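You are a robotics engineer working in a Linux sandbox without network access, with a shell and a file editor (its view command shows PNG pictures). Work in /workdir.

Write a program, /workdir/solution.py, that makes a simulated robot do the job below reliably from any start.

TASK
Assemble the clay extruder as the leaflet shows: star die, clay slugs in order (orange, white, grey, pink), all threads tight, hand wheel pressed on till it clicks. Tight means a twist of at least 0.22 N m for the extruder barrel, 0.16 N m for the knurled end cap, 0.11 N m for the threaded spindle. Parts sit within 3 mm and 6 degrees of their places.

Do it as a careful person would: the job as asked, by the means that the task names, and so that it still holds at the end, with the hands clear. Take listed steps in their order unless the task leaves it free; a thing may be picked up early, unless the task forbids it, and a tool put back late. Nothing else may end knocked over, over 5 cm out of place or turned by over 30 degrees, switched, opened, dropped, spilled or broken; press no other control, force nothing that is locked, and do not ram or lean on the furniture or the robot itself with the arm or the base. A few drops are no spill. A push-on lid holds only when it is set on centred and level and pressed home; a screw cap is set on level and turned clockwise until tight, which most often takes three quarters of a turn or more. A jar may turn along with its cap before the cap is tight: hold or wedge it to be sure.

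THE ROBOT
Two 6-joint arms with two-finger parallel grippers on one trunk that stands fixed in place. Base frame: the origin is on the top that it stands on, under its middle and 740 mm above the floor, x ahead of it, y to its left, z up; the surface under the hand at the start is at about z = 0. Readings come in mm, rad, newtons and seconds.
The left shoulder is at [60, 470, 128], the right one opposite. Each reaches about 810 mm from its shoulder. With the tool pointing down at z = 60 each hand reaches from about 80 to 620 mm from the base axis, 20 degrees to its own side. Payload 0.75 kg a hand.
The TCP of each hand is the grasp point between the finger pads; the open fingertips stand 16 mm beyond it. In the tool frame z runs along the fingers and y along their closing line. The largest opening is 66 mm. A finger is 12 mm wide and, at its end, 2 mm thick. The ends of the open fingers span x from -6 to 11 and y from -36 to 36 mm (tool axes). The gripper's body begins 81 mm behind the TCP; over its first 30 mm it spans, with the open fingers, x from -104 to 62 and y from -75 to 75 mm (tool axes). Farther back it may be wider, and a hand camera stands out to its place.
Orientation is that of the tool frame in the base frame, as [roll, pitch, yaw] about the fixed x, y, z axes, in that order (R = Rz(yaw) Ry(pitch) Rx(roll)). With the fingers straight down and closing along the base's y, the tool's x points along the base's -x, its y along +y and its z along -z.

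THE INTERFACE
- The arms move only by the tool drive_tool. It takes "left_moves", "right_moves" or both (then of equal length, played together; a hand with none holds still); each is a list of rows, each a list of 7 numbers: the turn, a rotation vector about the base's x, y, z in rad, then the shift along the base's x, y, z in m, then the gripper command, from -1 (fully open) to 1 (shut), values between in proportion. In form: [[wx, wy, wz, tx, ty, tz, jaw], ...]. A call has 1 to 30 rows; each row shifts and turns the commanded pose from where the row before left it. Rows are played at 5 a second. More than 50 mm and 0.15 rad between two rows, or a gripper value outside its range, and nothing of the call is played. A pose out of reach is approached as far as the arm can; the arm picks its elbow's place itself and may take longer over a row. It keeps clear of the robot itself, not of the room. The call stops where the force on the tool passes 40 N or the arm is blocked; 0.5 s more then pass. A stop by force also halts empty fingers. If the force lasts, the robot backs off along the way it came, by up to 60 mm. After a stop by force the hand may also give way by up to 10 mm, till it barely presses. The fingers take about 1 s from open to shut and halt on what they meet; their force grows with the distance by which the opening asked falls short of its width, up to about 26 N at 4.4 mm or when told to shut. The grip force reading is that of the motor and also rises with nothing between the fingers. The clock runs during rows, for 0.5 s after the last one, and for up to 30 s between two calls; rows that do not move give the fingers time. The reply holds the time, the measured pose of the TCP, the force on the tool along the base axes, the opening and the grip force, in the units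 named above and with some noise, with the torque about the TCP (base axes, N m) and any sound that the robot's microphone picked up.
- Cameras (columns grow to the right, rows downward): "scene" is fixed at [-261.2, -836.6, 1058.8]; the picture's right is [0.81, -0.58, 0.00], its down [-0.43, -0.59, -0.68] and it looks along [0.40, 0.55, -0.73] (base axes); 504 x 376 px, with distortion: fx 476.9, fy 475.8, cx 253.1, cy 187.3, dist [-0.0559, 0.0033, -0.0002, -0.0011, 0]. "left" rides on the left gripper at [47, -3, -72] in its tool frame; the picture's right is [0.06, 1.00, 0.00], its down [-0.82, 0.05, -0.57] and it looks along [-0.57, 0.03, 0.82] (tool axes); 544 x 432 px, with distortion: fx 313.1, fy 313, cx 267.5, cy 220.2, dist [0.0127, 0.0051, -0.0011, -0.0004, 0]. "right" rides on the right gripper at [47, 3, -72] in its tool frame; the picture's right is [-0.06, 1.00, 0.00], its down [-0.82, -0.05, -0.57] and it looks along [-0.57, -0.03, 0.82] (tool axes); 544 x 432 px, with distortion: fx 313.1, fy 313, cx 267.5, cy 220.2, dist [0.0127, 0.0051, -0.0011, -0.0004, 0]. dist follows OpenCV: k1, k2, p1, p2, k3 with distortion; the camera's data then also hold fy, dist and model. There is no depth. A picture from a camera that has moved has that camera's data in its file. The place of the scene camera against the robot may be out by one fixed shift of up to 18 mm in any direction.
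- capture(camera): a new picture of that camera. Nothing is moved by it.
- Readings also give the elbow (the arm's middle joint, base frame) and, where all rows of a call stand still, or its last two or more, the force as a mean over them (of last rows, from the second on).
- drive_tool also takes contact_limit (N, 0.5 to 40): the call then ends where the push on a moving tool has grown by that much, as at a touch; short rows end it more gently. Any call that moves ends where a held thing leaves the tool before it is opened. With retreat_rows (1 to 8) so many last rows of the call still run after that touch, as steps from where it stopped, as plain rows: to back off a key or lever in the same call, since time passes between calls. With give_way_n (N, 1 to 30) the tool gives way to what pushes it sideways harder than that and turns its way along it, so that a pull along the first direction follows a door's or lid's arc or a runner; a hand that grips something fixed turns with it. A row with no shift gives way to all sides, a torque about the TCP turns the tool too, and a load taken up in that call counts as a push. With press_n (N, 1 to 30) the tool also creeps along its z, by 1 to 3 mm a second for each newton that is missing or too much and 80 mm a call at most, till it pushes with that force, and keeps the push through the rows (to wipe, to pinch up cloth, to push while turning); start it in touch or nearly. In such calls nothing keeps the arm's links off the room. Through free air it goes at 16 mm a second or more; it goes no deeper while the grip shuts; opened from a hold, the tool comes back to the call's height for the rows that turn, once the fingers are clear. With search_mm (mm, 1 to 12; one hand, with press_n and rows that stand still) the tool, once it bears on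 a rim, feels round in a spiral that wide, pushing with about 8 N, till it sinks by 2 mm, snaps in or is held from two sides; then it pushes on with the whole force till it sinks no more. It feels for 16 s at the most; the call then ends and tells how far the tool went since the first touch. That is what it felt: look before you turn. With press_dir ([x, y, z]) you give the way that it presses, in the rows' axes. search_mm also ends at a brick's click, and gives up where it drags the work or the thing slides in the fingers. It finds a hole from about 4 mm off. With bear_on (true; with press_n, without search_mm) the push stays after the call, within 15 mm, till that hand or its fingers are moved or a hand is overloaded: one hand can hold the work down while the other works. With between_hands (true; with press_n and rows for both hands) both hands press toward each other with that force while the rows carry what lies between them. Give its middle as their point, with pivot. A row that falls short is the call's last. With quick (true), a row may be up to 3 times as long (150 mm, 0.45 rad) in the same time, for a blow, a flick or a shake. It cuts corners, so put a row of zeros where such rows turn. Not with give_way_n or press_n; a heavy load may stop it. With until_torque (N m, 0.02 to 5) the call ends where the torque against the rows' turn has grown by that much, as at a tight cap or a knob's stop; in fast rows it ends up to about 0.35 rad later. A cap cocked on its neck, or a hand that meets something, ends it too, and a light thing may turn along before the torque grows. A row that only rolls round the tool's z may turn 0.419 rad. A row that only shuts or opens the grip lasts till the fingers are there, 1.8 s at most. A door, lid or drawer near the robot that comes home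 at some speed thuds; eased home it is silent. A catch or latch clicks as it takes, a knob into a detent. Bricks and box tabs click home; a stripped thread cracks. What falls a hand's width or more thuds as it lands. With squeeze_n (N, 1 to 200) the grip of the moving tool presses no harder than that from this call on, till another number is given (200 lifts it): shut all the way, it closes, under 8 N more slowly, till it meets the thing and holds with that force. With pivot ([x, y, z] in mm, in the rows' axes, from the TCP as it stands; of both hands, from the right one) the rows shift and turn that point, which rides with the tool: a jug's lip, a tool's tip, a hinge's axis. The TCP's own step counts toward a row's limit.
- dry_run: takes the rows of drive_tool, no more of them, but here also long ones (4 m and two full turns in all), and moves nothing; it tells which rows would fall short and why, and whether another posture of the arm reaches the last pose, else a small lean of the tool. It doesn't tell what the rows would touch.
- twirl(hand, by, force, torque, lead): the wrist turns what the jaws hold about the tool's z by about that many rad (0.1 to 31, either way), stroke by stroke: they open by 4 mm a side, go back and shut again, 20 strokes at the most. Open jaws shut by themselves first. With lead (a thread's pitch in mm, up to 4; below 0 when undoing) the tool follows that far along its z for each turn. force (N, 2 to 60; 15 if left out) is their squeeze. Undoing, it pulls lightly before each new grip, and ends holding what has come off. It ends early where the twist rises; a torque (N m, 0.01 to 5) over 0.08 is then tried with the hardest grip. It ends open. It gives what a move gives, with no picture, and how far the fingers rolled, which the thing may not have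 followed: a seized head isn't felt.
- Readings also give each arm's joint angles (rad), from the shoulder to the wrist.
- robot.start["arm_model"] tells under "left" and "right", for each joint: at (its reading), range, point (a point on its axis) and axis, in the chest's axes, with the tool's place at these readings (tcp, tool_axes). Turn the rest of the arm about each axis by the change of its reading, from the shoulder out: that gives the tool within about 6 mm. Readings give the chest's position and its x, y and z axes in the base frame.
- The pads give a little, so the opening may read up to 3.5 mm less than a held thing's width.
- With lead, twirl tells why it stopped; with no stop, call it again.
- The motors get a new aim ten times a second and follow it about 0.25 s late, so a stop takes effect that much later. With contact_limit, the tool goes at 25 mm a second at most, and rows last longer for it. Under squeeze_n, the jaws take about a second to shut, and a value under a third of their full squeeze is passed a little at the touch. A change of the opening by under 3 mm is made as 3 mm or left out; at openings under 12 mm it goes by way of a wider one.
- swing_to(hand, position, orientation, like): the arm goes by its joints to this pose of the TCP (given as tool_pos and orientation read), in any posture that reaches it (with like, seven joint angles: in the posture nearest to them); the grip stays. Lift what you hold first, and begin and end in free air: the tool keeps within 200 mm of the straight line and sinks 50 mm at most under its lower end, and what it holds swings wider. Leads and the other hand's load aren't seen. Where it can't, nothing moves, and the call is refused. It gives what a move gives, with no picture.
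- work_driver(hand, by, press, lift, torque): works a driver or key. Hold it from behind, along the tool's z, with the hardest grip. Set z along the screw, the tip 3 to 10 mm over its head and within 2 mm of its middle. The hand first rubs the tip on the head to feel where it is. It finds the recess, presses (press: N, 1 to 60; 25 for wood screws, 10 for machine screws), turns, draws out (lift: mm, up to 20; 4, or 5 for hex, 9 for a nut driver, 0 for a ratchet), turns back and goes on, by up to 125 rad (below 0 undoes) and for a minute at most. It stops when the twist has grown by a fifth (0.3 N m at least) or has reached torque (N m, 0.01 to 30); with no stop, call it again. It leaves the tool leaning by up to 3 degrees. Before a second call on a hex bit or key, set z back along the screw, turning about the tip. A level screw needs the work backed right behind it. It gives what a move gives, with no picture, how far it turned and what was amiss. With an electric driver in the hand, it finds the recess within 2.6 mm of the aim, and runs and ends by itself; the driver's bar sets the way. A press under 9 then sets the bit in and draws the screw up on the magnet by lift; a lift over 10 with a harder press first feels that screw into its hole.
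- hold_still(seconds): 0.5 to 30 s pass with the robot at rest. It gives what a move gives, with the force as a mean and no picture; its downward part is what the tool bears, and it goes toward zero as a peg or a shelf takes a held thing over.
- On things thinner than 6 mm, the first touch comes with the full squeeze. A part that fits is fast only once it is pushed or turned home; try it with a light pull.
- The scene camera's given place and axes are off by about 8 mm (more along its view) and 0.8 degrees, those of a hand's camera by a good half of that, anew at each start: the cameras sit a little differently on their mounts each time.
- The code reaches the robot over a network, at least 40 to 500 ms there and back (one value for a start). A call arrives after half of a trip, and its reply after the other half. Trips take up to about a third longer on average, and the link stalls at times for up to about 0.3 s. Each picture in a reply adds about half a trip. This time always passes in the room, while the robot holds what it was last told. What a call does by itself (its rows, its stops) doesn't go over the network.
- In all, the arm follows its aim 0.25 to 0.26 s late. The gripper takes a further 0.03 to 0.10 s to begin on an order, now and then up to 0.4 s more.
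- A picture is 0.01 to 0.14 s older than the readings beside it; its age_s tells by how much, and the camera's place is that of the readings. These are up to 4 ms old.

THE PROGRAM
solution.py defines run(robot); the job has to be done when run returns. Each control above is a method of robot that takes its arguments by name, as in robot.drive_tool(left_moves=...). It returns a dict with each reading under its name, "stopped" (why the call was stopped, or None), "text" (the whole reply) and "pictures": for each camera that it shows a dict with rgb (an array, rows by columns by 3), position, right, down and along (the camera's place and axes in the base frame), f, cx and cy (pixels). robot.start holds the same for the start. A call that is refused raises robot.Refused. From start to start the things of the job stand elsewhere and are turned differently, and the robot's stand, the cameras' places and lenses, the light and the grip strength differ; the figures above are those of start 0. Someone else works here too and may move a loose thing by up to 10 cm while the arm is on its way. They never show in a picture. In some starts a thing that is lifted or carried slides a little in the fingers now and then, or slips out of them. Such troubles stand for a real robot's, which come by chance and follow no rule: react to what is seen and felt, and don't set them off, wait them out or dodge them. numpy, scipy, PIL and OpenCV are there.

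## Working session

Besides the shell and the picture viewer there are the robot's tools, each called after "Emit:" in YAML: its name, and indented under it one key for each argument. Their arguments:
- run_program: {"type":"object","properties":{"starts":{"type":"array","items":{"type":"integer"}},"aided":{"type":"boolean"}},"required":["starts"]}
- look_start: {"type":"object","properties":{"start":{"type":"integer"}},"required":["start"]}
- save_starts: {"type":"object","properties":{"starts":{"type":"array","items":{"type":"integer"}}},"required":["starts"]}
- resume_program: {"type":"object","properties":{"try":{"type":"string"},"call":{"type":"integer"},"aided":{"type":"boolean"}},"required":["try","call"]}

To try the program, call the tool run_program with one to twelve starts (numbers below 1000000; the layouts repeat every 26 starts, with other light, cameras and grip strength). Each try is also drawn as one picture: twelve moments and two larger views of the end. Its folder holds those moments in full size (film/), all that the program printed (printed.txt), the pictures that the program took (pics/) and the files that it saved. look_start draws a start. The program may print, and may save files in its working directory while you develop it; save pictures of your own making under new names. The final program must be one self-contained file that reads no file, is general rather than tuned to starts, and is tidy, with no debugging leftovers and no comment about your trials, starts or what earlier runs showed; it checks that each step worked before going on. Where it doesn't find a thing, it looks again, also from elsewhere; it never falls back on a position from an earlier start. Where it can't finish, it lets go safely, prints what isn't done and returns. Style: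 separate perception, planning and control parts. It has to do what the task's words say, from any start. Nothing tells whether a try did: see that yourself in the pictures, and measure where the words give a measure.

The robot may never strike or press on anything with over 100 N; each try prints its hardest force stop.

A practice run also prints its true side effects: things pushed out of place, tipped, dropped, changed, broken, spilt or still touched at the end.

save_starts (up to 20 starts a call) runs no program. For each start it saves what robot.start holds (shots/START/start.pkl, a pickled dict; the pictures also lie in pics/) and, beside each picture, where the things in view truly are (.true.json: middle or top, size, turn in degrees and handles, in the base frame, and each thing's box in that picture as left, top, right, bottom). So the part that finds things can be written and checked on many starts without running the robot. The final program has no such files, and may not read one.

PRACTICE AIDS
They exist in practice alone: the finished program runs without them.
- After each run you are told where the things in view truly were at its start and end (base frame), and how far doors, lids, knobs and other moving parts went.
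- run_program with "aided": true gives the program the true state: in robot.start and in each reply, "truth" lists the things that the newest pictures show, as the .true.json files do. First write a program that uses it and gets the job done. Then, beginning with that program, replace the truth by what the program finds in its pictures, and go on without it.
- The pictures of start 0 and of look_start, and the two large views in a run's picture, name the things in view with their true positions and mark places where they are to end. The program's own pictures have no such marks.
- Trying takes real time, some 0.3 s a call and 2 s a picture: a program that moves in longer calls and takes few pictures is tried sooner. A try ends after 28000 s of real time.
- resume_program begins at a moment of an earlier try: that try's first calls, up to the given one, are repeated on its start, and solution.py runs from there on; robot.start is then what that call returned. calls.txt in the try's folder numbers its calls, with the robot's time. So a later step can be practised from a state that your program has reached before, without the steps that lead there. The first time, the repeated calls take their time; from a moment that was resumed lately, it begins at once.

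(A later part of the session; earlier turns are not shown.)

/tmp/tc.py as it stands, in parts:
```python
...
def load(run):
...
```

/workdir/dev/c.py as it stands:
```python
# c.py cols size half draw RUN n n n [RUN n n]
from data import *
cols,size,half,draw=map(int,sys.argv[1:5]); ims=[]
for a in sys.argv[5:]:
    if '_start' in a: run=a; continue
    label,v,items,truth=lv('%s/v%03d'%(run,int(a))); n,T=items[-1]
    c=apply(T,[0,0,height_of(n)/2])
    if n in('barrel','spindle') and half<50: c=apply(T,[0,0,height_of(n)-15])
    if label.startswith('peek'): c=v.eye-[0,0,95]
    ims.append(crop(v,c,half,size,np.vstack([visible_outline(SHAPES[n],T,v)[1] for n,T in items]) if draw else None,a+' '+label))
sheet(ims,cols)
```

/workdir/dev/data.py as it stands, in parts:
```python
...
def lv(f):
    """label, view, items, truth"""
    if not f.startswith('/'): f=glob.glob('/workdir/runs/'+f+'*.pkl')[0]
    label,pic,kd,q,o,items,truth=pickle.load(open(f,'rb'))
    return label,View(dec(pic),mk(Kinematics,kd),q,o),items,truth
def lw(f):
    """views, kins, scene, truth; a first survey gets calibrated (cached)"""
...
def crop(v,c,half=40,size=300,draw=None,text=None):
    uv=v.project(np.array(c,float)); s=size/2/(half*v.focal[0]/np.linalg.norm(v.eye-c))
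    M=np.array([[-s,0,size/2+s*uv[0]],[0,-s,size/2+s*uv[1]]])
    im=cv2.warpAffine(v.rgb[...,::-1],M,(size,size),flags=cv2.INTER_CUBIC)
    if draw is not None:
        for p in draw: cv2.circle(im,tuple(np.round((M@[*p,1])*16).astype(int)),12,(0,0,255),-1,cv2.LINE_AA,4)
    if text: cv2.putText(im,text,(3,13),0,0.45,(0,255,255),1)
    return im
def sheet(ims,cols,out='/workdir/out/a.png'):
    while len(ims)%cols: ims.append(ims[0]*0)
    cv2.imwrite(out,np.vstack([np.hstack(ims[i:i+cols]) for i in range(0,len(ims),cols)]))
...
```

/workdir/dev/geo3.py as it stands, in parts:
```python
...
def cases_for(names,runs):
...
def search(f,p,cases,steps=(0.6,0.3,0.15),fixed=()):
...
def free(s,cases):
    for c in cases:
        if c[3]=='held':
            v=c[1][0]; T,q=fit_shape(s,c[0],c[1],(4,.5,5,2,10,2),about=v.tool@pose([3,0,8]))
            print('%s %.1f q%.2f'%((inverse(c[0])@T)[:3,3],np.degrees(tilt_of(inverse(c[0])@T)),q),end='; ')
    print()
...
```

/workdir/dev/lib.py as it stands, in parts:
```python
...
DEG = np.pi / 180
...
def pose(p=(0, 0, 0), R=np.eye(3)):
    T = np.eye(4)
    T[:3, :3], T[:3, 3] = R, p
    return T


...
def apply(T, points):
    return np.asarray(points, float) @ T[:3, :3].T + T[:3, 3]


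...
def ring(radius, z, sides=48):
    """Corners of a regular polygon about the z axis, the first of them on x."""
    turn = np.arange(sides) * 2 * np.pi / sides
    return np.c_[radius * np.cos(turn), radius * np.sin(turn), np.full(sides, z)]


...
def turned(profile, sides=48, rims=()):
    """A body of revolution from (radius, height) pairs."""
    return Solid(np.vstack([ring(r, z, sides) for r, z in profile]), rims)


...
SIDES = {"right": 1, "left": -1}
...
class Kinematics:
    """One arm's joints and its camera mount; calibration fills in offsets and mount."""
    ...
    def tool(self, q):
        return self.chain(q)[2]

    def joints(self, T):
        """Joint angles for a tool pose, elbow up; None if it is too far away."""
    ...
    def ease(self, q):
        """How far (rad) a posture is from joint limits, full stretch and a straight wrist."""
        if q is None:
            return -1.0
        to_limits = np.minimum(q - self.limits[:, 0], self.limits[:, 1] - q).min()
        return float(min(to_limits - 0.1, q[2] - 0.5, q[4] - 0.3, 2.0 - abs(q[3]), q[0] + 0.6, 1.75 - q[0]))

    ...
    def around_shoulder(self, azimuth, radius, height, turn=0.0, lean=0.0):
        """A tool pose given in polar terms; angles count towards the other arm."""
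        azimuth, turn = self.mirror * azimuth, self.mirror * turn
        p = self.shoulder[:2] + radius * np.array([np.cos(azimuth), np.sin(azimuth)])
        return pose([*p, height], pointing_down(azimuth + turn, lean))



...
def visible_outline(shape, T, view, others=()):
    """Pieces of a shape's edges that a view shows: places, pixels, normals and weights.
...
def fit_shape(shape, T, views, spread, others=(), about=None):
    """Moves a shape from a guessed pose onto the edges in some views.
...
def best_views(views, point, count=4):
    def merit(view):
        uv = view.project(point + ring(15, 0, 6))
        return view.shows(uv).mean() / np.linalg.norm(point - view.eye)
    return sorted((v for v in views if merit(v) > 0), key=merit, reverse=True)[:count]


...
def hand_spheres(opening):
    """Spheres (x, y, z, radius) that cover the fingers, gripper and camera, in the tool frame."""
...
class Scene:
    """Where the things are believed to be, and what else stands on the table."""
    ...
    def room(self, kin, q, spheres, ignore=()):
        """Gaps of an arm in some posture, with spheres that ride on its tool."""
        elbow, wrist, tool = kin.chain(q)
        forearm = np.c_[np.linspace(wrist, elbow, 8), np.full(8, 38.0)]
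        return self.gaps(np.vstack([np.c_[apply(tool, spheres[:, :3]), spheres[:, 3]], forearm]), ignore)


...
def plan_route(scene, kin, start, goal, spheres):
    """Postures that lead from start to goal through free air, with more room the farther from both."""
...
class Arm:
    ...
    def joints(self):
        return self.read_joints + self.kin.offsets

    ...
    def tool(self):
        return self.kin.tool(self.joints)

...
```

View /workdir/out/a.png

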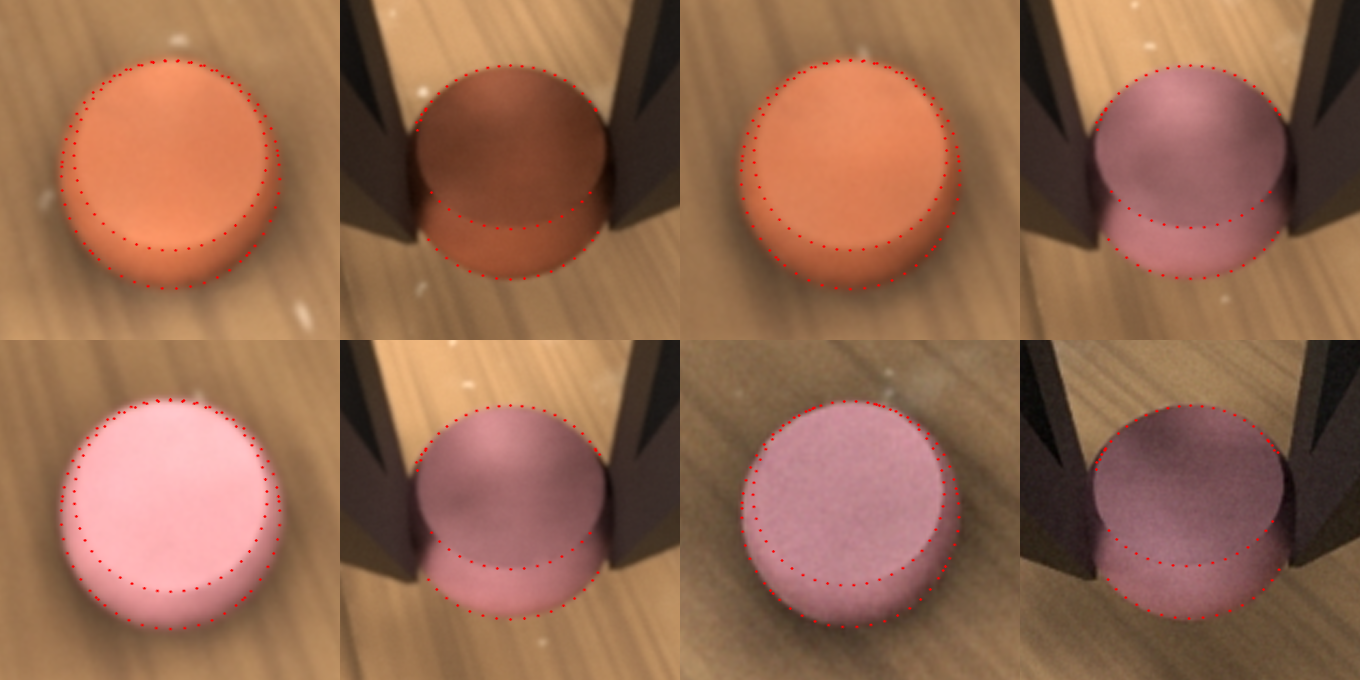

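```bash
cd /workdir/dev; cat > g4.py <<'EOF'
from geo3 import *
C=cases_for(['piston'],R)
f=lambda p:[turned([(p[0],0),(p[1],p[3]),(p[1],18-p[4]),(p[2],18)],rims=[ring(p[2],18)])]
p=search(f,[13.5,14,13,1,1],C); free(f(p),C)
ims=[]
def add(s,cases,half,h):
    for c in cases:
        T=fit_shape(s,c[0],c[1],c[2],about=pose(c[0][:3,3],c[0][:3,:3]))[0]
        ims.append(crop(c[1][0],apply(T,[0,0,h]),half,340,visible_outline(s,T,c[1][0])[1]))
add(f(p),C[:4],22,9)
C=cases_for(['cap'],R)
f=lambda p:[turned([(p[0],0),(p[0],23-p[2]),(p[1],23)],rims=[ring(p[3],23)])]
p=search(f,[22.3,21,1.2,6],C); free(f(p),C); add(f(p),C[:4],32,12)
C=cases_for(['barrel'],R)
f=lambda p:[turned([(p[0],0),(p[0],95)],rims=[ring(p[1],95)])]
p=search(f,[17,15],C); free(f(p),C); add(f(p),C[:3],32,80)
ims.append(crop(lv('036_start0/v022')[1],apply(lv('036_start0/v022')[2][0][1],[0,0,47]),60,340))
sheet(ims,4)
EOF
time python3 g4.py
```

```text
22 [13.5 14.  13.   1.   1. ] 0.6496887368284825
[13.5 14.  13.   1.6  1.6] 0.66
[13.5 14.  13.   1.3  1.3] 0.678
[13.65 14.   13.    1.3   1.3 ] 0.679
[ 1.14 -0.13  0.73] 8.7 q0.77; [ 1.41 -0.2   2.51] 9.3 q0.72; [ 0.65 -0.15  1.18] 8.8 q0.71; [ 0.92 -0.1   1.14] 8.8 q0.70; [ 0.   -0.11  1.66] 8.9 q0.72; [ 1.71 -0.15  1.97] 9.4 q0.72; [ 2.25 -0.19  2.59] 9.3 q0.71; [ 1.43 -0.13  3.1 ] 9.4 q0.72; [ 1.46 -0.23  3.14] 9.2 q0.71; [ 1.52 -0.1   1.01] 8.8 q0.71; [ 2.28 -0.14  2.69] 9.4 q0.71; 
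4 [22.3 21.   1.2  6. ] 0.5131845041682046
[22.3 21.   1.2  6.6] 0.533
[22.3 21.3  1.5  6.6] 0.559
[22.3 21.3  1.5  6.6] 0.559
[2.58 0.29 2.65] 9.6 q0.45; [ 0.1  -0.23 -0.47] 0.4 q0.64; 
3 [17. 15.] 0.46246614276909986
[16.4 15. ] 0.49
[16.7 15.3] 0.538
[16.55 15.3 ] 0.554
[ 0.87 -0.46  1.3 ] 0.9 q0.39; 
real	0m5.736s
user	0m6.193s
sys	0m0.244s
```

View /workdir/out/a.png

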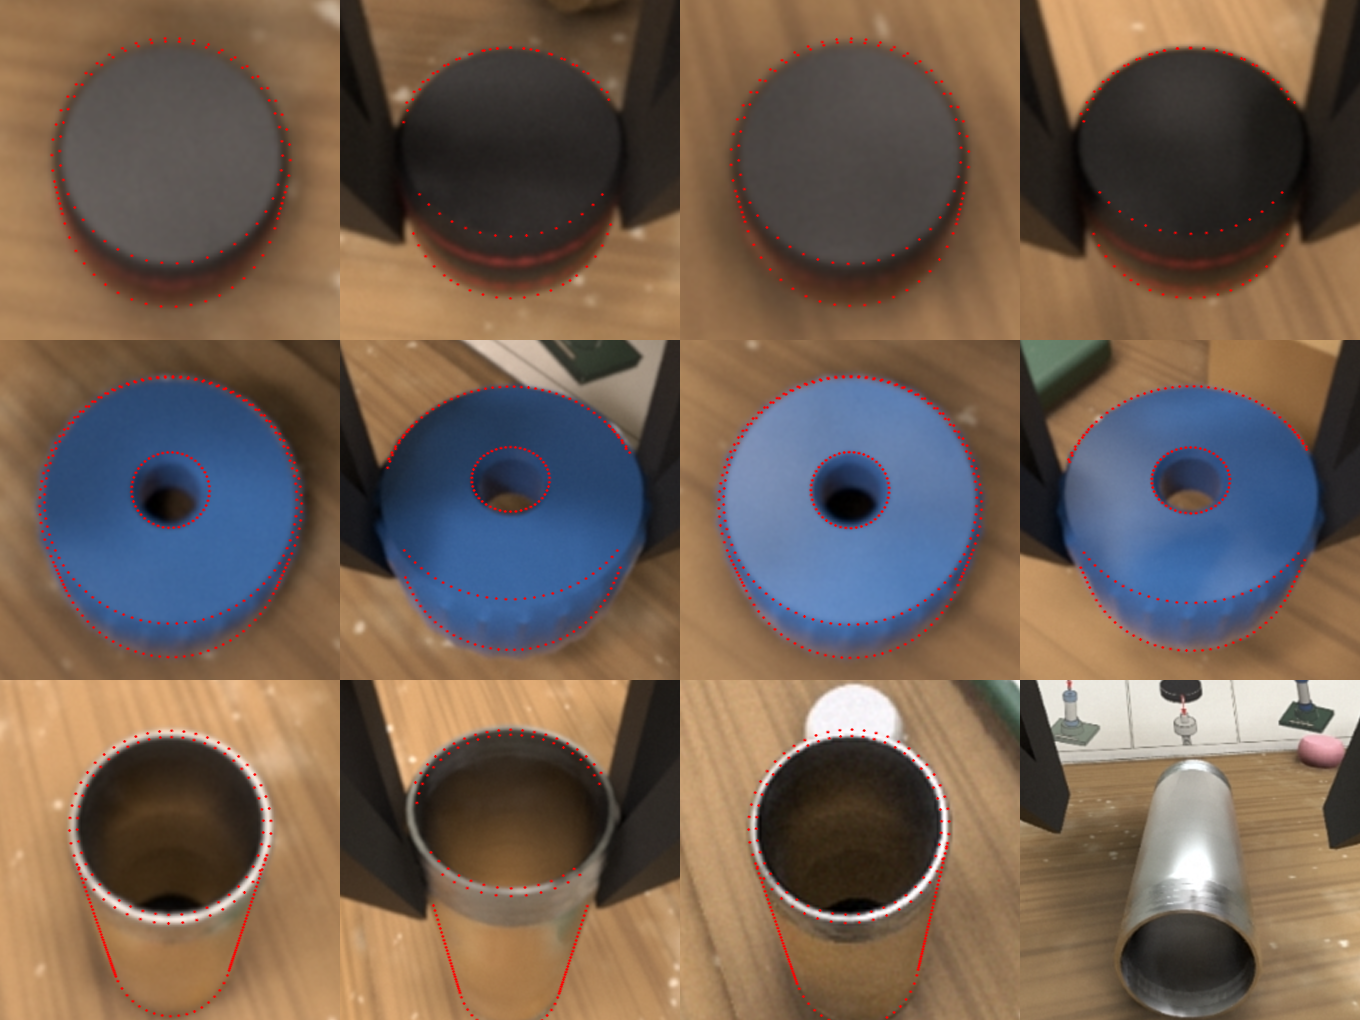

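```bash
cd /workdir/dev; python3 c.py 4 300 26 0 036_start0 21 54 74 89 101 141 036_start9 $(ls ../runs/036_start9/*peek* | sed 's/.*\/v\(...\).*/\1/') 036_start0 30; python3 - <<'EOF'
from data import *
import cv2
a=cv2.imread('/workdir/out/a.png')
ims=[]
for r in ('036_start9',):
    for f in sorted(glob.glob('/workdir/runs/%s/w*near*.pkl'%r))[1:2]:
        V,k,sc,t=lw(f); c=np.array(t['barrel']['centre'],float)
        ims+=[crop(v,c,70,300) for v in V]
    V,k,sc,t=lw(sorted(glob.glob('/workdir/runs/%s/w*recover*.pkl'%r))[2]); ims+=[crop(v,c,70,300) for v in best_views(V,c,1)]
cv2.imwrite('/workdir/out/a.png',np.vstack([a,np.hstack((ims+[ims[0]*0]*4)[:4])]))
EOF
```

```text
(no output)
```

View /workdir/out/a.png

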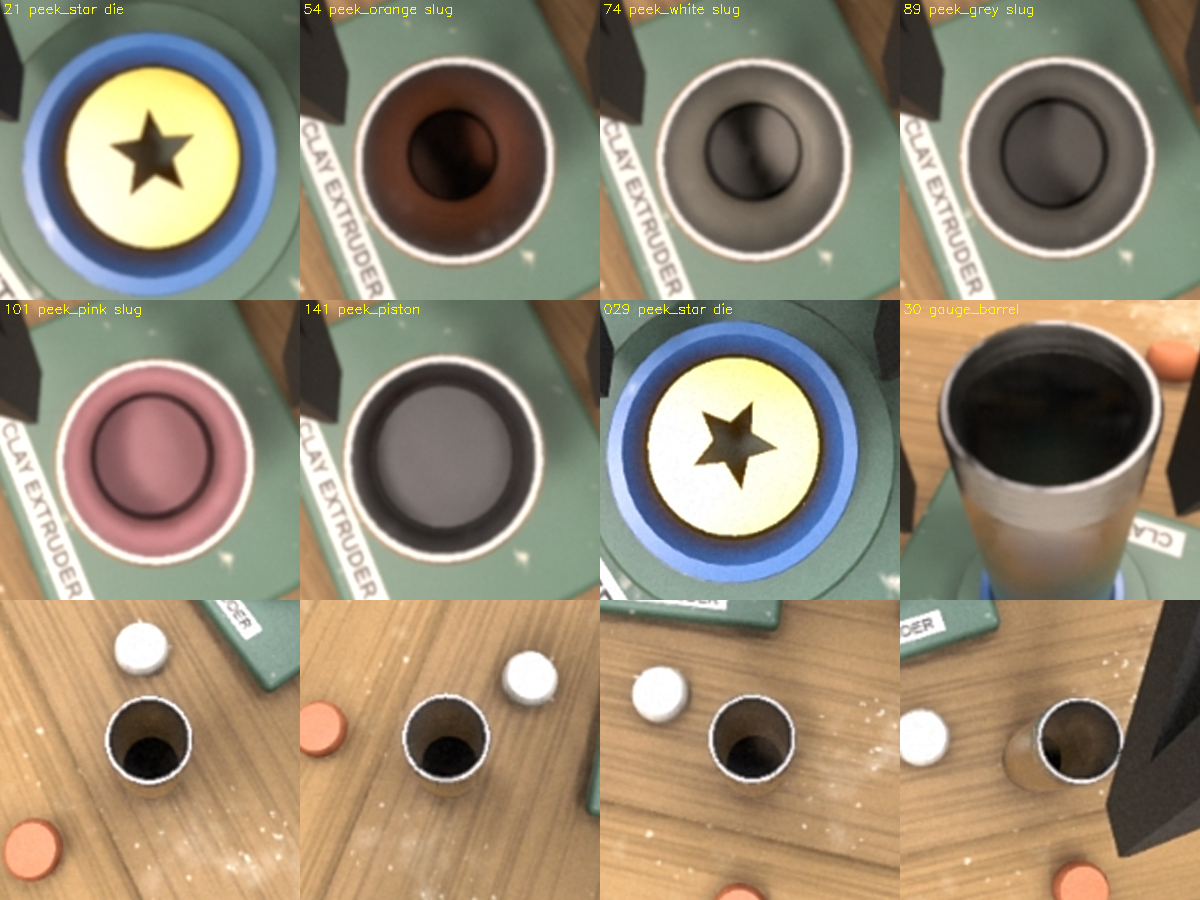

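Emit:
run_program:
  starts: [1,4,6,8,10,11,13,15,17,19,22,24]
  aided: true

```text
start 1: the program ran to its end; ended at 187 s after 102 calls; force stops 0; side effects: none; picture: runs/037_start1/film.png
truly, at the start (base frame, mm): cast extruder stand middle [351.0, 0.0, 31.0], turned -90.0 degrees; six-sided die holder middle [291.0, 160.0, 27.0], turned -90.0 degrees; star die middle [219.0, 27.0, 14.0], turned 110.0 degrees; orange clay slug middle [113.0, 28.0, 8.0], turned -164.0 degrees; white clay slug middle [138.0, -38.0, 8.0], turned -15.0 degrees; grey clay slug middle [305.0, -112.0, 17.0], turned 60.0 degrees; pink clay slug middle [489.0, -102.0, 17.0], turned 38.0 degrees; extruder piston middle [328.0, -202.0, 18.0], turned -93.0 degrees; extruder barrel middle [385.0, 112.0, 26.0], turned -105.0 degrees; knurled end cap middle [365.0, -135.0, 21.0], turned -178.0 degrees; threaded spindle middle [374.0, -240.0, 20.0], turned -100.0 degrees; hand wheel middle [378.0, 294.0, 19.0], turned 15.0 degrees; spindle block middle [441.0, -270.0, 32.0], turned -90.0 degrees; extruder ware board middle [371.0, 0.0, 5.0], turned -90.0 degrees; square die middle [291.0, 325.0, 14.0], turned -90.0 degrees; clay extruder leaflet middle [644.0, 0.0, 133.0], turned -90.0 degrees
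truly, at the end (base frame, mm): cast extruder stand middle [351.0, 0.0, 31.0], turned -90.0 degrees; six-sided die holder middle [291.0, 160.0, 27.0], turned -90.0 degrees; star die middle [219.0, 27.0, 14.0], turned 110.0 degrees; orange clay slug middle [113.0, 28.0, 8.0], turned -164.0 degrees; white clay slug middle [138.0, -38.0, 8.0], turned -15.0 degrees; grey clay slug middle [305.0, -112.0, 17.0], turned 60.0 degrees; pink clay slug middle [489.0, -102.0, 17.0], turned 38.0 degrees; extruder piston middle [328.0, -202.0, 18.0], turned -93.0 degrees; extruder barrel middle [385.0, 112.0, 26.0], turned -105.0 degrees; knurled end cap middle [365.0, -135.0, 21.0], turned -178.0 degrees; threaded spindle middle [374.0, -240.0, 20.0], turned -100.0 degrees; hand wheel middle [378.0, 294.0, 19.0], turned 15.0 degrees; square die middle [291.0, 325.0, 14.0], turned -90.0 degrees; extruder ware board middle [371.0, 0.0, 5.0], turned -90.0 degrees; spindle block middle [441.0, -270.0, 32.0], turned -90.0 degrees; sealed red paint pot middle [666.0, -427.0, 31.0], turned -78.0 degrees

start 4: the program ran to its end; ended at 162 s after 102 calls; force stops 0; side effects: none; picture: runs/037_start4/film.png
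truly, at the start (base frame, mm): cast extruder stand middle [292.0, -84.0, 31.0], turned -69.0 degrees; six-sided die holder middle [83.0, -43.0, 18.0], turned -9.0 degrees; star die middle [165.0, 240.0, 14.0], turned -169.0 degrees; orange clay slug middle [174.0, -126.0, 17.0], turned 127.0 degrees; white clay slug middle [259.0, -235.0, 17.0], turned -174.0 degrees; grey clay slug middle [240.0, -412.0, 17.0], turned -76.0 degrees; pink clay slug middle [447.0, -128.0, 17.0], turned 2.0 degrees; extruder piston middle [291.0, -290.0, 18.0], turned -90.0 degrees; extruder barrel middle [398.0, 95.0, 26.0], turned -70.0 degrees; knurled end cap middle [418.0, -68.0, 21.0], turned -24.0 degrees; threaded spindle middle [310.0, -429.0, 20.0], turned -93.0 degrees; hand wheel middle [344.0, 270.0, 19.0], turned 144.0 degrees; extruder ware board middle [321.0, -50.0, 5.0], turned -90.0 degrees; spindle block middle [391.0, -320.0, 32.0], turned -90.0 degrees; square die middle [241.0, 275.0, 14.0], turned -90.0 degrees; clay extruder leaflet middle [594.0, -50.0, 133.0], turned -90.0 degrees
truly, at the end (base frame, mm): cast extruder stand middle [292.0, -84.0, 31.0], turned -69.0 degrees; six-sided die holder middle [83.0, -43.0, 18.0], turned -9.0 degrees; star die middle [165.0, 240.0, 14.0], turned -169.0 degrees; orange clay slug middle [174.0, -126.0, 17.0], turned 127.0 degrees; white clay slug middle [259.0, -235.0, 17.0], turned -174.0 degrees; grey clay slug middle [240.0, -412.0, 17.0], turned -76.0 degrees; pink clay slug middle [447.0, -128.0, 17.0], turned 2.0 degrees; extruder piston middle [291.0, -290.0, 18.0], turned -90.0 degrees; extruder barrel middle [398.0, 95.0, 26.0], turned -70.0 degrees; knurled end cap middle [418.0, -68.0, 21.0], turned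 -24.0 degrees; threaded spindle middle [310.0, -429.0, 20.0], turned -93.0 degrees; hand wheel middle [344.0, 270.0, 19.0], turned 144.0 degrees; square die middle [241.0, 275.0, 14.0], turned -90.0 degrees; spindle block middle [391.0, -320.0, 32.0], turned -90.0 degrees; extruder ware board middle [321.0, -50.0, 5.0], turned -90.0 degrees; sealed red paint pot middle [616.0, -477.0, 31.0], turned -78.0 degrees

start 6: the program ran to its end; ended at 181 s after 102 calls; force stops 0; side effects: none; picture: runs/037_start6/film.png
truly, at the start (base frame, mm): cast extruder stand middle [384.0, -4.0, 31.0], turned -11.0 degrees; six-sided die holder middle [291.0, 160.0, 27.0], turned -90.0 degrees; orange clay slug middle [325.0, -363.0, 17.0], turned 116.0 degrees; white clay slug middle [244.0, -221.0, 17.0], turned -128.0 degrees; grey clay slug middle [148.0, -31.0, 8.0], turned 121.0 degrees; pink clay slug middle [501.0, -91.0, 17.0], turned -34.0 degrees; extruder piston middle [329.0, -212.0, 18.0], turned -15.0 degrees; extruder barrel middle [505.0, 43.0, 26.0], turned -32.0 degrees; knurled end cap middle [409.0, -164.0, 21.0], turned -15.0 degrees; threaded spindle middle [440.0, -376.0, 20.0], turned -26.0 degrees; hand wheel middle [365.0, 282.0, 19.0], turned 21.0 degrees; extruder ware board middle [371.0, 0.0, 5.0], turned -90.0 degrees; spindle block middle [441.0, -270.0, 32.0], turned -90.0 degrees; clay extruder leaflet middle [644.0, 0.0, 133.0], turned -90.0 degrees
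truly, at the end (base frame, mm): cast extruder stand middle [384.0, -4.0, 31.0], turned -11.0 degrees; six-sided die holder middle [291.0, 160.0, 27.0], turned -90.0 degrees; star die middle [245.0, 311.0, 14.0], turned 179.0 degrees; orange clay slug middle [325.0, -363.0, 17.0], turned 116.0 degrees; white clay slug middle [244.0, -221.0, 17.0], turned -128.0 degrees; grey clay slug middle [148.0, -31.0, 8.0], turned 121.0 degrees; pink clay slug middle [501.0, -91.0, 17.0], turned -34.0 degrees; extruder piston middle [329.0, -212.0, 18.0], turned -15.0 degrees; extruder barrel middle [505.0, 43.0, 26.0], turned -32.0 degrees; knurled end cap middle [409.0, -164.0, 21.0], turned -15.0 degrees; threaded spindle middle [440.0, -376.0, 20.0], turned -26.0 degrees; hand wheel middle [365.0, 282.0, 19.0], turned 21.0 degrees; square die middle [291.0, 325.0, 14.0], turned -90.0 degrees; extruder ware board middle [371.0, 0.0, 5.0], turned -90.0 degrees; spindle block middle [441.0, -270.0, 32.0], turned -90.0 degrees; clay extruder leaflet middle [644.0, 0.0, 133.0], turned -90.0 degrees

start 8: the program ran to its end; ended at 168 s after 102 calls; force stops 0; side effects: none; picture: runs/037_start8/film.png
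truly, at the start (base frame, mm): cast extruder stand middle [301.0, 0.0, 31.0], turned -90.0 degrees; six-sided die holder middle [83.0, 88.0, 18.0], turned 31.0 degrees; star die middle [166.0, 85.0, 14.0], turned -100.0 degrees; orange clay slug middle [149.0, -240.0, 14.0], turned 1.0 degrees; white clay slug middle [178.0, -347.0, 17.0], turned 163.0 degrees; grey clay slug middle [255.0, -207.0, 17.0], turned 151.0 degrees; pink clay slug middle [404.0, -50.0, 17.0], turned -57.0 degrees; extruder piston middle [279.0, -345.0, 18.0], turned -133.0 degrees; extruder barrel middle [404.0, 56.0, 26.0], turned 165.0 degrees; knurled end cap middle [312.0, -199.0, 21.0], turned 98.0 degrees; threaded spindle middle [319.0, -285.0, 20.0], turned 116.0 degrees; hand wheel middle [373.0, 328.0, 19.0], turned -25.0 degrees; extruder ware board middle [321.0, 0.0, 5.0], turned -90.0 degrees; spindle block middle [391.0, -270.0, 32.0], turned -90.0 degrees; clay extruder leaflet middle [594.0, 0.0, 133.0], turned -90.0 degrees; square die middle [241.0, 325.0, 14.0], turned -90.0 degrees
truly, at the end (base frame, mm): cast extruder stand middle [301.0, 0.0, 31.0], turned -90.0 degrees; six-sided die holder middle [83.0, 88.0, 18.0], turned 31.0 degrees; star die middle [166.0, 85.0, 14.0], turned -100.0 degrees; orange clay slug middle [149.0, -240.0, 14.0], turned 1.0 degrees; white clay slug middle [178.0, -347.0, 17.0], turned 163.0 degrees; grey clay slug middle [255.0, -207.0, 17.0], turned 151.0 degrees; pink clay slug middle [404.0, -50.0, 17.0], turned -57.0 degrees; extruder piston middle [279.0, -345.0, 18.0], turned -133.0 degrees; extruder barrel middle [404.0, 56.0, 26.0], turned 165.0 degrees; knurled end cap middle [312.0, -199.0, 21.0], turned 98.0 degrees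; threaded spindle middle [319.0, -285.0, 20.0], turned 116.0 degrees; hand wheel middle [373.0, 328.0, 19.0], turned -25.0 degrees; square die middle [241.0, 325.0, 14.0], turned -90.0 degrees; extruder ware board middle [321.0, 0.0, 5.0], turned -90.0 degrees; spindle block middle [391.0, -270.0, 32.0], turned -90.0 degrees; sealed red paint pot middle [616.0, -427.0, 31.0], turned -78.0 degrees

start 10: the program ran to its end; ended at 163 s after 102 calls; force stops 0; side effects: none; picture: runs/037_start10/film.png
truly, at the start (base frame, mm): cast extruder stand middle [351.0, 0.0, 31.0], turned -90.0 degrees; six-sided die holder middle [291.0, 160.0, 27.0], turned -90.0 degrees; star die middle [244.0, 239.0, 14.0], turned -124.0 degrees; orange clay slug middle [298.0, 104.0, 17.0], turned -145.0 degrees; white clay slug middle [246.0, -398.0, 17.0], turned -12.0 degrees; grey clay slug middle [198.0, -104.0, 13.0], turned -115.0 degrees; pink clay slug middle [382.0, 177.0, 17.0], turned 17.0 degrees; extruder piston middle [359.0, -230.0, 18.0], turned -63.0 degrees; extruder barrel middle [465.0, 18.0, 26.0], turned 103.0 degrees; knurled end cap middle [486.0, -75.0, 21.0], turned 43.0 degrees; threaded spindle middle [533.0, -277.0, 16.0], turned 59.0 degrees; hand wheel middle [454.0, 295.0, 19.0], turned -99.0 degrees; extruder ware board middle [371.0, 0.0, 5.0], turned -90.0 degrees; spindle block middle [441.0, -270.0, 32.0], turned -90.0 degrees; square die middle [291.0, 325.0, 14.0], turned -90.0 degrees; clay extruder leaflet middle [644.0, 0.0, 133.0], turned -90.0 degrees
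truly, at the end (base frame, mm): cast extruder stand middle [351.0, 0.0, 31.0], turned -90.0 degrees; six-sided die holder middle [291.0, 160.0, 27.0], turned -90.0 degrees; star die middle [244.0, 239.0, 14.0], turned -124.0 degrees; orange clay slug middle [298.0, 104.0, 17.0], turned -145.0 degrees; white clay slug middle [246.0, -398.0, 17.0], turned -12.0 degrees; grey clay slug middle [198.0, -104.0, 13.0], turned -115.0 degrees; pink clay slug middle [382.0, 177.0, 17.0], turned 17.0 degrees; extruder piston middle [359.0, -230.0, 18.0], turned -63.0 degrees; extruder barrel middle [465.0, 18.0, 26.0], turned 103.0 degrees; knurled end cap middle [486.0, -75.0, 21.0], turned 43.0 degrees; hand wheel middle [454.0, 295.0, 19.0], turned -99.0 degrees; square die middle [291.0, 325.0, 14.0], turned -90.0 degrees; extruder ware board middle [371.0, 0.0, 5.0], turned -90.0 degrees; spindle block middle [441.0, -270.0, 32.0], turned -90.0 degrees; clay extruder leaflet middle [644.0, 0.0, 133.0], turned -90.0 degrees; sealed red paint pot middle [666.0, -427.0, 31.0], turned -78.0 degrees

start 11: the program ran to its end; ended at 189 s after 102 calls; force stops 0; side effects: none; picture: runs/037_start11/film.png
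truly, at the start (base frame, mm): cast extruder stand middle [345.0, 63.0, 31.0], turned 0.0 degrees; six-sided die holder middle [291.0, 160.0, 27.0], turned -90.0 degrees; star die middle [216.0, 66.0, 14.0], turned 172.0 degrees; orange clay slug middle [275.0, -274.0, 17.0], turned -27.0 degrees; white clay slug middle [320.0, -159.0, 17.0], turned 124.0 degrees; pink clay slug middle [471.0, -183.0, 17.0], turned -27.0 degrees; extruder piston middle [346.0, -340.0, 18.0], turned 117.0 degrees; extruder barrel middle [469.0, -16.0, 26.0], turned -176.0 degrees; knurled end cap middle [473.0, -107.0, 21.0], turned 101.0 degrees; threaded spindle middle [450.0, -354.0, 20.0], turned -34.0 degrees; hand wheel middle [406.0, 337.0, 19.0], turned -126.0 degrees; extruder ware board middle [371.0, 0.0, 5.0], turned -90.0 degrees; spindle block middle [441.0, -270.0, 32.0], turned -90.0 degrees; square die middle [291.0, 325.0, 14.0], turned -90.0 degrees; clay extruder leaflet middle [644.0, 0.0, 133.0], turned -90.0 degrees
truly, at the end (base frame, mm): cast extruder stand middle [345.0, 63.0, 31.0], turned 0.0 degrees; six-sided die holder middle [291.0, 160.0, 27.0], turned -90.0 degrees; star die middle [216.0, 66.0, 14.0], turned 172.0 degrees; white clay slug middle [320.0, -159.0, 17.0], turned 124.0 degrees; grey clay slug middle [199.0, 17.0, 14.0], turned -29.0 degrees; pink clay slug middle [471.0, -183.0, 17.0], turned -27.0 degrees; extruder piston middle [346.0, -340.0, 18.0], turned 117.0 degrees; extruder barrel middle [469.0, -16.0, 26.0], turned -176.0 degrees; knurled end cap middle [473.0, -107.0, 21.0], turned 101.0 degrees; threaded spindle middle [450.0, -354.0, 20.0], turned -34.0 degrees; hand wheel middle [406.0, 337.0, 19.0], turned -126.0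 degrees; square die middle [291.0, 325.0, 14.0], turned -90.0 degrees; extruder ware board middle [371.0, 0.0, 5.0], turned -90.0 degrees; spindle block middle [441.0, -270.0, 32.0], turned -90.0 degrees; sealed red paint pot middle [666.0, -427.0, 31.0], turned -78.0 degrees; clay extruder leaflet middle [644.0, 0.0, 133.0], turned -90.0 degrees

start 13: the program ran to its end; ended at 179 s after 102 calls; force stops 0; side effects: none; picture: runs/037_start13/film.png
truly, at the start (base frame, mm): cast extruder stand middle [351.0, -50.0, 31.0], turned -90.0 degrees; six-sided die holder middle [291.0, 110.0, 27.0], turned -90.0 degrees; star die middle [159.0, 7.0, 5.0], turned -93.0 degrees; orange clay slug middle [112.0, -353.0, 8.0], turned -92.0 degrees; white clay slug middle [262.0, -233.0, 17.0], turned -166.0 degrees; grey clay slug middle [185.0, -338.0, 8.0], turned 99.0 degrees; pink clay slug middle [499.0, -116.0, 17.0], turned 25.0 degrees; extruder piston middle [356.0, -323.0, 18.0], turned 25.0 degrees; extruder barrel middle [471.0, -51.0, 26.0], turned -91.0 degrees; knurled end cap middle [433.0, -176.0, 21.0], turned 22.0 degrees; threaded spindle middle [508.0, -288.0, 20.0], turned -103.0 degrees; hand wheel middle [525.0, 223.0, 19.0], turned 22.0 degrees; square die middle [291.0, 275.0, 14.0], turned -90.0 degrees; terracotta pinch bowl middle [666.0, 453.0, 26.0], turned -90.0 degrees; spindle block middle [441.0, -320.0, 32.0], turned -90.0 degrees; extruder ware board middle [371.0, -50.0, 5.0], turned -90.0 degrees
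truly, at the end (base frame, mm): cast extruder stand middle [351.0, -50.0, 31.0], turned -90.0 degrees; six-sided die holder middle [291.0, 110.0, 27.0], turned -90.0 degrees; star die middle [159.0, 7.0, 5.0], turned -93.0 degrees; orange clay slug middle [112.0, -353.0, 8.0], turned -92.0 degrees; white clay slug middle [262.0, -233.0, 17.0], turned -166.0 degrees; pink clay slug middle [499.0, -116.0, 17.0], turned 25.0 degrees; extruder piston middle [356.0, -323.0, 18.0], turned 25.0 degrees; extruder barrel middle [471.0, -51.0, 26.0], turned -91.0 degrees; knurled end cap middle [433.0, -176.0, 21.0], turned 22.0 degrees; threaded spindle middle [508.0, -288.0, 20.0], turned -103.0 degrees; hand wheel middle [525.0, 223.0, 19.0], turned 22.0 degrees; square die middle [291.0, 275.0, 14.0], turned -90.0 degrees; spindle block middle [441.0, -320.0, 32.0], turned -90.0 degrees; extruder ware board middle [371.0, -50.0, 5.0], turned -90.0 degrees; sealed red paint pot middle [666.0, -477.0, 31.0], turned -78.0 degrees

start 15: the program ran to its end; ended at 155 s after 102 calls; force stops 0; side effects: none; picture: runs/037_start15/film.png
truly, at the start (base frame, mm): cast extruder stand middle [362.0, 61.0, 31.0], turned -1.0 degrees; six-sided die holder middle [291.0, 160.0, 27.0], turned -90.0 degrees; star die middle [224.0, 249.0, 14.0], turned 101.0 degrees; orange clay slug middle [242.0, -70.0, 17.0], turned -5.0 degrees; white clay slug middle [216.0, -314.0, 17.0], turned 26.0 degrees; grey clay slug middle [297.0, -249.0, 17.0], turned -45.0 degrees; pink clay slug middle [344.0, -169.0, 17.0], turned 31.0 degrees; extruder piston middle [350.0, -392.0, 18.0], turned -152.0 degrees; extruder barrel middle [456.0, -80.0, 26.0],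 turned 177.0 degrees; knurled end cap middle [409.0, -171.0, 21.0], turned -39.0 degrees; threaded spindle middle [379.0, -319.0, 20.0], turned -67.0 degrees; hand wheel middle [408.0, 359.0, 19.0], turned -160.0 degrees; extruder ware board middle [371.0, 0.0, 5.0], turned -90.0 degrees; spindle block middle [441.0, -270.0, 32.0], turned -90.0 degrees; square die middle [291.0, 325.0, 14.0], turned -90.0 degrees; clay extruder leaflet middle [645.0, 28.0, 133.0], turned -90.0 degrees
truly, at the end (base frame, mm): cast extruder stand middle [362.0, 61.0, 31.0], turned -1.0 degrees; six-sided die holder middle [291.0, 160.0, 27.0], turned -90.0 degrees; star die middle [224.0, 249.0, 14.0], turned 101.0 degrees; orange clay slug middle [242.0, -70.0, 17.0], turned -5.0 degrees; white clay slug middle [216.0, -314.0, 17.0], turned 26.0 degrees; grey clay slug middle [297.0, -249.0, 17.0], turned -45.0 degrees; pink clay slug middle [344.0, -169.0, 17.0], turned 31.0 degrees; extruder piston middle [350.0, -392.0, 18.0], turned -152.0 degrees; extruder barrel middle [456.0, -80.0, 26.0], turned 177.0 degrees; knurled end cap middle [409.0, -171.0, 21.0], turned -39.0 degrees; threaded spindle middle [379.0, -319.0, 20.0], turned -67.0 degrees; hand wheel middle [408.0, 359.0, 19.0], turned -160.0 degrees; square die middle [291.0, 325.0, 14.0], turned -90.0 degrees; extruder ware board middle [371.0, 0.0, 5.0], turned -90.0 degrees; spindle block middle [441.0, -270.0, 32.0], turned -90.0 degrees; clay extruder leaflet middle [645.0, 28.0, 133.0], turned -90.0 degrees

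start 17: the program crashed; ended at 0 s after 0 calls; force stops 0; side effects: none; picture: runs/037_start17/film.png
truly, at the start (base frame, mm): cast extruder stand middle [351.0, 0.0, 31.0], turned -90.0 degrees; six-sided die holder middle [291.0, 160.0, 27.0], turned -90.0 degrees; star die middle [151.0, 34.0, 5.0], turned 121.0 degrees; orange clay slug middle [322.0, -344.0, 17.0], turned 155.0 degrees; white clay slug middle [215.0, -265.0, 17.0], turned -10.0 degrees; grey clay slug middle [222.0, -20.0, 17.0], turned 139.0 degrees; pink clay slug middle [464.0, -134.0, 17.0], turned -139.0 degrees; extruder piston middle [328.0, -281.0, 18.0], turned -25.0 degrees; extruder barrel middle [451.0, 105.0, 26.0], turned 174.0 degrees; knurled end cap middle [458.0, -14.0, 21.0], turned -139.0 degrees; threaded spindle middle [437.0, -372.0, 20.0], turned -158.0 degrees; hand wheel middle [485.0, 225.0, 19.0], turned -58.0 degrees; spindle block middle [441.0, -270.0, 32.0], turned -90.0 degrees; extruder ware board middle [371.0, 0.0, 5.0], turned -90.0 degrees; clay extruder leaflet middle [648.0, 25.0, 133.0], turned -89.0 degrees; square die middle [291.0, 325.0, 14.0], turned -90.0 degrees
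truly, at the end (base frame, mm): cast extruder stand middle [351.0, 0.0, 31.0], turned -90.0 degrees; six-sided die holder middle [291.0, 160.0, 27.0], turned -90.0 degrees; star die middle [151.0, 34.0, 5.0], turned 121.0 degrees; orange clay slug middle [322.0, -344.0, 17.0], turned 155.0 degrees; white clay slug middle [215.0, -265.0, 17.0], turned -10.0 degrees; grey clay slug middle [222.0, -20.0, 17.0], turned 139.0 degrees; pink clay slug middle [464.0, -134.0, 17.0], turned -139.0 degrees; extruder piston middle [328.0, -281.0, 18.0], turned -25.0 degrees; extruder barrel middle [451.0, 105.0, 26.0], turned 174.0 degrees; knurled end cap middle [458.0, -14.0, 21.0], turned -139.0 degrees; threaded spindle middle [437.0, -372.0, 20.0], turned -158.0 degrees; hand wheel middle [485.0, 225.0, 19.0], turned -58.0 degrees; spindle block middle [441.0, -270.0, 32.0], turned -90.0 degrees; extruder ware board middle [371.0, 0.0, 5.0], turned -90.0 degrees; clay extruder leaflet middle [648.0, 25.0, 133.0], turned -89.0 degrees; square die middle [291.0, 325.0, 14.0], turned -90.0 degrees
Traceback (most recent call last):
  File "solution.py", line 2032, in run
    views=job.survey(); keep_views(job,views,'survey')
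  File "solution.py", line 1518, in survey
    return [view for arm in self.arms.values() for view in self.views_from(arm, [
                                                           ~~~~~~~~~~~~~~~^^^^^^^
  File "solution.py", line 1510, in views_from
    self.travel(arm, T)
    ~~~~~~~~~~~^^^^^^^^
  File "solution.py", line 1502, in travel
    self.park(other)
    ~~~~~~~~~^^^^^^^
  File "solution.py", line 1496, in park
    self.route(arm, T, 0)
    ~~~~~~~~~~^^^^^^^^^^^
  File "solution.py", line 1491, in route
    arm.follow(plan_route(self.scene, arm.kin, arm.joints, arm.posture(T), self.spheres(arm)), rest=rest)
               ~~~~~~~~~~^^^^^^^^^^^^^^^^^^^^^^^^^^^^^^^^^^^^^^^^^^^^^^^^^^^^^^^^^^^^^^^^^^^^
  File "solution.py", line 1040, in plan_route
    raise Trouble("no free way was found for the hand")
<run_path>.Trouble: no free way was found for the hand

start 19: the program ran to its end; ended at 186 s after 102 calls; force stops 0; side effects: none; picture: runs/037_start19/film.png
truly, at the start (base frame, mm): cast extruder stand middle [351.0, 0.0, 31.0], turned -90.0 degrees; six-sided die holder middle [291.0, 160.0, 27.0], turned -90.0 degrees; star die middle [149.0, -61.0, 5.0], turned -64.0 degrees; orange clay slug middle [182.0, -160.0, 8.0], turned -42.0 degrees; white clay slug middle [242.0, -192.0, 17.0], turned 10.0 degrees; grey clay slug middle [259.0, -271.0, 17.0], turned 94.0 degrees; pink clay slug middle [485.0, 18.0, 17.0], turned -159.0 degrees; extruder piston middle [340.0, -120.0, 18.0], turned -92.0 degrees; extruder barrel middle [392.0, 145.0, 26.0], turned 152.0 degrees; knurled end cap middle [486.0, 140.0, 21.0], turned 0.0 degrees; threaded spindle middle [400.0, -379.0, 20.0], turned 141.0 degrees; hand wheel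 middle [440.0, 341.0, 19.0], turned 139.0 degrees; square die middle [291.0, 325.0, 14.0], turned -90.0 degrees; extruder ware board middle [371.0, 0.0, 5.0], turned -90.0 degrees; spindle block middle [441.0, -270.0, 32.0], turned -90.0 degrees; clay extruder leaflet middle [644.0, 0.0, 133.0], turned -90.0 degrees
truly, at the end (base frame, mm): cast extruder stand middle [351.0, 0.0, 31.0], turned -90.0 degrees; six-sided die holder middle [291.0, 160.0, 27.0], turned -90.0 degrees; star die middle [149.0, -61.0, 5.0], turned -64.0 degrees; orange clay slug middle [182.0, -160.0, 8.0], turned -42.0 degrees; white clay slug middle [242.0, -192.0, 17.0], turned 10.0 degrees; grey clay slug middle [259.0, -271.0, 17.0], turned 94.0 degrees; pink clay slug middle [485.0, 18.0, 17.0], turned -159.0 degrees; extruder piston middle [340.0, -120.0, 18.0], turned -92.0 degrees; extruder barrel middle [392.0, 145.0, 26.0], turned 152.0 degrees; knurled end cap middle [486.0, 140.0, 21.0], turned 0.0 degrees; threaded spindle middle [400.0, -379.0, 20.0], turned 141.0 degrees; hand wheel middle [440.0, 341.0, 19.0], turned 139.0 degrees; square die middle [291.0, 325.0, 14.0], turned -90.0 degrees; extruder ware board middle [371.0, 0.0, 5.0], turned -90.0 degrees; spindle block middle [441.0, -270.0, 32.0], turned -90.0 degrees; clay extruder leaflet middle [644.0, 0.0, 133.0], turned -90.0 degrees

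start 22: the program ran to its end; ended at 205 s after 102 calls; force stops 0; side effects: none; picture: runs/037_start22/film.png
truly, at the start (base frame, mm): cast extruder stand middle [370.0, -120.0, 31.0], turned 92.0 degrees; six-sided die holder middle [291.0, 160.0, 27.0], turned -90.0 degrees; star die middle [140.0, 30.0, 5.0], turned 63.0 degrees; orange clay slug middle [83.0, -269.0, 8.0], turned -38.0 degrees; white clay slug middle [255.0, -133.0, 17.0], turned 176.0 degrees; grey clay slug middle [314.0, -382.0, 17.0], turned 11.0 degrees; pink clay slug middle [504.0, 80.0, 17.0], turned -121.0 degrees; extruder piston middle [328.0, -262.0, 18.0], turned 163.0 degrees; extruder barrel middle [390.0, 151.0, 26.0], turned -100.0 degrees; knurled end cap middle [478.0, -76.0, 21.0], turned 96.0 degrees; threaded spindle middle [387.0, -372.0, 20.0], turned 15.0 degrees; hand wheel middle [421.0, 319.0, 19.0], turned 134.0 degrees; spindle block middle [441.0, -270.0, 32.0], turned -90.0 degrees; extruder ware board middle [371.0, 0.0, 5.0], turned -90.0 degrees; clay extruder leaflet middle [644.0, 0.0, 133.0], turned -90.0 degrees; square die middle [291.0, 325.0, 14.0], turned -90.0 degrees
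truly, at the end (base frame, mm): cast extruder stand middle [370.0, -120.0, 31.0], turned 92.0 degrees; six-sided die holder middle [291.0, 160.0, 27.0], turned -90.0 degrees; star die middle [140.0, 30.0, 5.0], turned 63.0 degrees; orange clay slug middle [83.0, -269.0, 8.0], turned -38.0 degrees; white clay slug middle [255.0, -133.0, 17.0], turned 176.0 degrees; grey clay slug middle [314.0, -382.0, 17.0], turned 11.0 degrees; pink clay slug middle [504.0, 80.0, 17.0], turned -121.0 degrees; extruder piston middle [328.0, -262.0, 18.0], turned 163.0 degrees; extruder barrel middle [390.0, 151.0, 26.0], turned -100.0 degrees; knurled end cap middle [478.0, -76.0, 21.0], turned 96.0 degrees; threaded spindle middle [387.0, -372.0, 20.0], turned 15.0 degrees; hand wheel middle [421.0, 319.0, 19.0], turned 134.0 degrees; square die middle [291.0, 325.0, 14.0], turned -90.0 degrees; extruder ware board middle [371.0, 0.0, 5.0], turned -90.0 degrees; spindle block middle [441.0, -270.0, 32.0], turned -90.0 degrees; sealed red paint pot middle [666.0, -427.0, 31.0], turned -78.0 degrees

start 24: the program ran to its end; ended at 155 s after 102 calls; force stops 0; side effects: none; picture: runs/037_start24/film.png
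truly, at the start (base frame, mm): cast extruder stand middle [346.0, -17.0, 31.0], turned -89.0 degrees; six-sided die holder middle [283.0, 142.0, 27.0], turned -89.0 degrees; star die middle [210.0, 92.0, 14.0], turned -101.0 degrees; orange clay slug middle [207.0, -19.0, 17.0], turned -107.0 degrees; white clay slug middle [206.0, -152.0, 17.0], turned 82.0 degrees; grey clay slug middle [248.0, -104.0, 17.0], turned -80.0 degrees; pink clay slug middle [457.0, -111.0, 17.0], turned -149.0 degrees; extruder piston middle [337.0, -301.0, 18.0], turned -147.0 degrees; extruder barrel middle [482.0, 132.0, 26.0], turned -90.0 degrees; knurled end cap middle [473.0, 48.0, 21.0], turned -139.0 degrees; threaded spindle middle [384.0, -409.0, 20.0], turned -18.0 degrees; hand wheel middle [519.0, 270.0, 19.0], turned 46.0 degrees; extruder ware board middle [366.0, -16.0, 5.0], turned -89.0 degrees; spindle block middle [441.0, -285.0, 32.0], turned -89.0 degrees; square die middle [281.0, 307.0, 14.0], turned -89.0 degrees; clay extruder leaflet middle [644.0, 0.0, 133.0], turned -90.0 degrees
truly, at the end (base frame, mm): cast extruder stand middle [346.0, -17.0, 31.0], turned -89.0 degrees; six-sided die holder middle [283.0, 142.0, 27.0], turned -89.0 degrees; star die middle [210.0, 92.0, 14.0], turned -101.0 degrees; orange clay slug middle [207.0, -19.0, 17.0], turned -107.0 degrees; white clay slug middle [206.0, -152.0, 17.0], turned 82.0 degrees; grey clay slug middle [248.0, -104.0, 17.0], turned -80.0 degrees; pink clay slug middle [457.0, -111.0, 17.0], turned -149.0 degrees; extruder piston middle [337.0, -301.0, 18.0], turned -147.0 degrees; extruder barrel middle [482.0, 132.0, 26.0], turned -90.0 degrees; knurled end cap middle [473.0, 48.0, 21.0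], turned -139.0 degrees; threaded spindle middle [384.0, -409.0, 20.0], turned -18.0 degrees; hand wheel middle [519.0, 270.0, 19.0], turned 46.0 degrees; square die middle [281.0, 307.0, 14.0], turned -89.0 degrees; extruder ware board middle [366.0, -16.0, 5.0], turned -89.0 degrees; spindle block middle [441.0, -285.0, 32.0], turned -89.0 degrees; sealed red paint pot middle [666.0, -427.0, 31.0], turned -78.0 degrees
```

```bash
cat /tmp/mon.txt | awk 'NR%2==0'; cat /workdir/runs/037*/log.txt | grep -v TRUTH; ls -l --time-style=full-iso /workdir/runs/037*/w001* | awk '{print $7,$9}' | cut -c1-8,32-50
```

```text
rss 481 cpu 10.413217005
rss 482 cpu 10.947730818
rss 481 cpu 10.552138436
rss 482 cpu 10.671416009
rss 482 cpu 10.769222918
rss 482 cpu 10.390681589
rss 482 cpu 10.625957656
rss 482 cpu 11.053159909
rss 481 cpu 10.493723437
rss 482 cpu 10.747929228
rss 486 cpu 11.127121086
20:57:16s/037_start1/w001_s
20:57:28s/037_start10/w001_
20:57:59s/037_start11/w001_
20:57:55s/037_start13/w001_
20:57:09s/037_start15/w001_
20:57:35s/037_start19/w001_
20:57:54s/037_start22/w001_
20:57:51s/037_start24/w001_
20:57:32s/037_start4/w001_s
20:57:33s/037_start6/w001_s
20:57:13s/037_start8/w001_scat: /tmp/mon.txt: No such file or directory
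```

```bash
free -m; nproc; pgrep -af mon; ls /tmp | head; cat /sys/fs/cgroup/memory.max /sys/fs/cgroup/memory.peak 2>&1; cd /workdir/dev; python3 - <<'EOF'
from data import *
for s in range(26):
    st=pickle.load(open('/workdir/shots/%d/start.pkl'%s,'rb')); sc=Scene()
    for side in SIDES:
        k=Kinematics(side,st); q=np.delete(st[side+'_joint angles'],2); T=k.around_shoulder(-5*DEG,260,270)
        try: plan_route(sc,k,q,k.joints(T),hand_spheres(66)); r=''
        except Trouble as t: r=str(t)
        if r or k.ease(q)<0.05: print(s,side,q,k.tool(q)[:3,3],'%.2f'%k.ease(q),sc.room(k,q,hand_spheres(66)),r)
EOF
```

```text
               total        used        free      shared  buff/cache   available
Mem:            3984         341        3195          13         677        3643
Swap:              0           0           0
2
676 [kdamond.0]
bash_jobs.1000
bash_tool_606647a1-a899-4944-9326-4bd6a35df838
g1
g2
lib.py
t.py
tc.py
cat: /sys/fs/cgroup/memory.max: No such file or directory
cat: /sys/fs/cgroup/memory.peak: No such file or directory
9 left [1.11 0.68 0.55 0.   1.94 1.1 ] [288.06   9.76 224.24] 0.05 (50.0, np.float64(207.5590895557954)) 
17 left [0.98 0.79 0.35 0.   2.03 0.97] [351.23  36.73 223.49] -0.15 (50.0, np.float64(206.74115504985372)) no free way was found for the hand
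18 left [0.98 0.79 0.34 0.   2.04 0.97] [351.14  36.86 224.87] -0.16 (50.0, np.float64(208.18090345924293)) no free way was found for the hand
23 left [0.98 0.72 0.48 0.   1.97 0.97] [349.87  41.53 223.35] -0.02 (50.0, np.float64(206.59742526829785)) 
```

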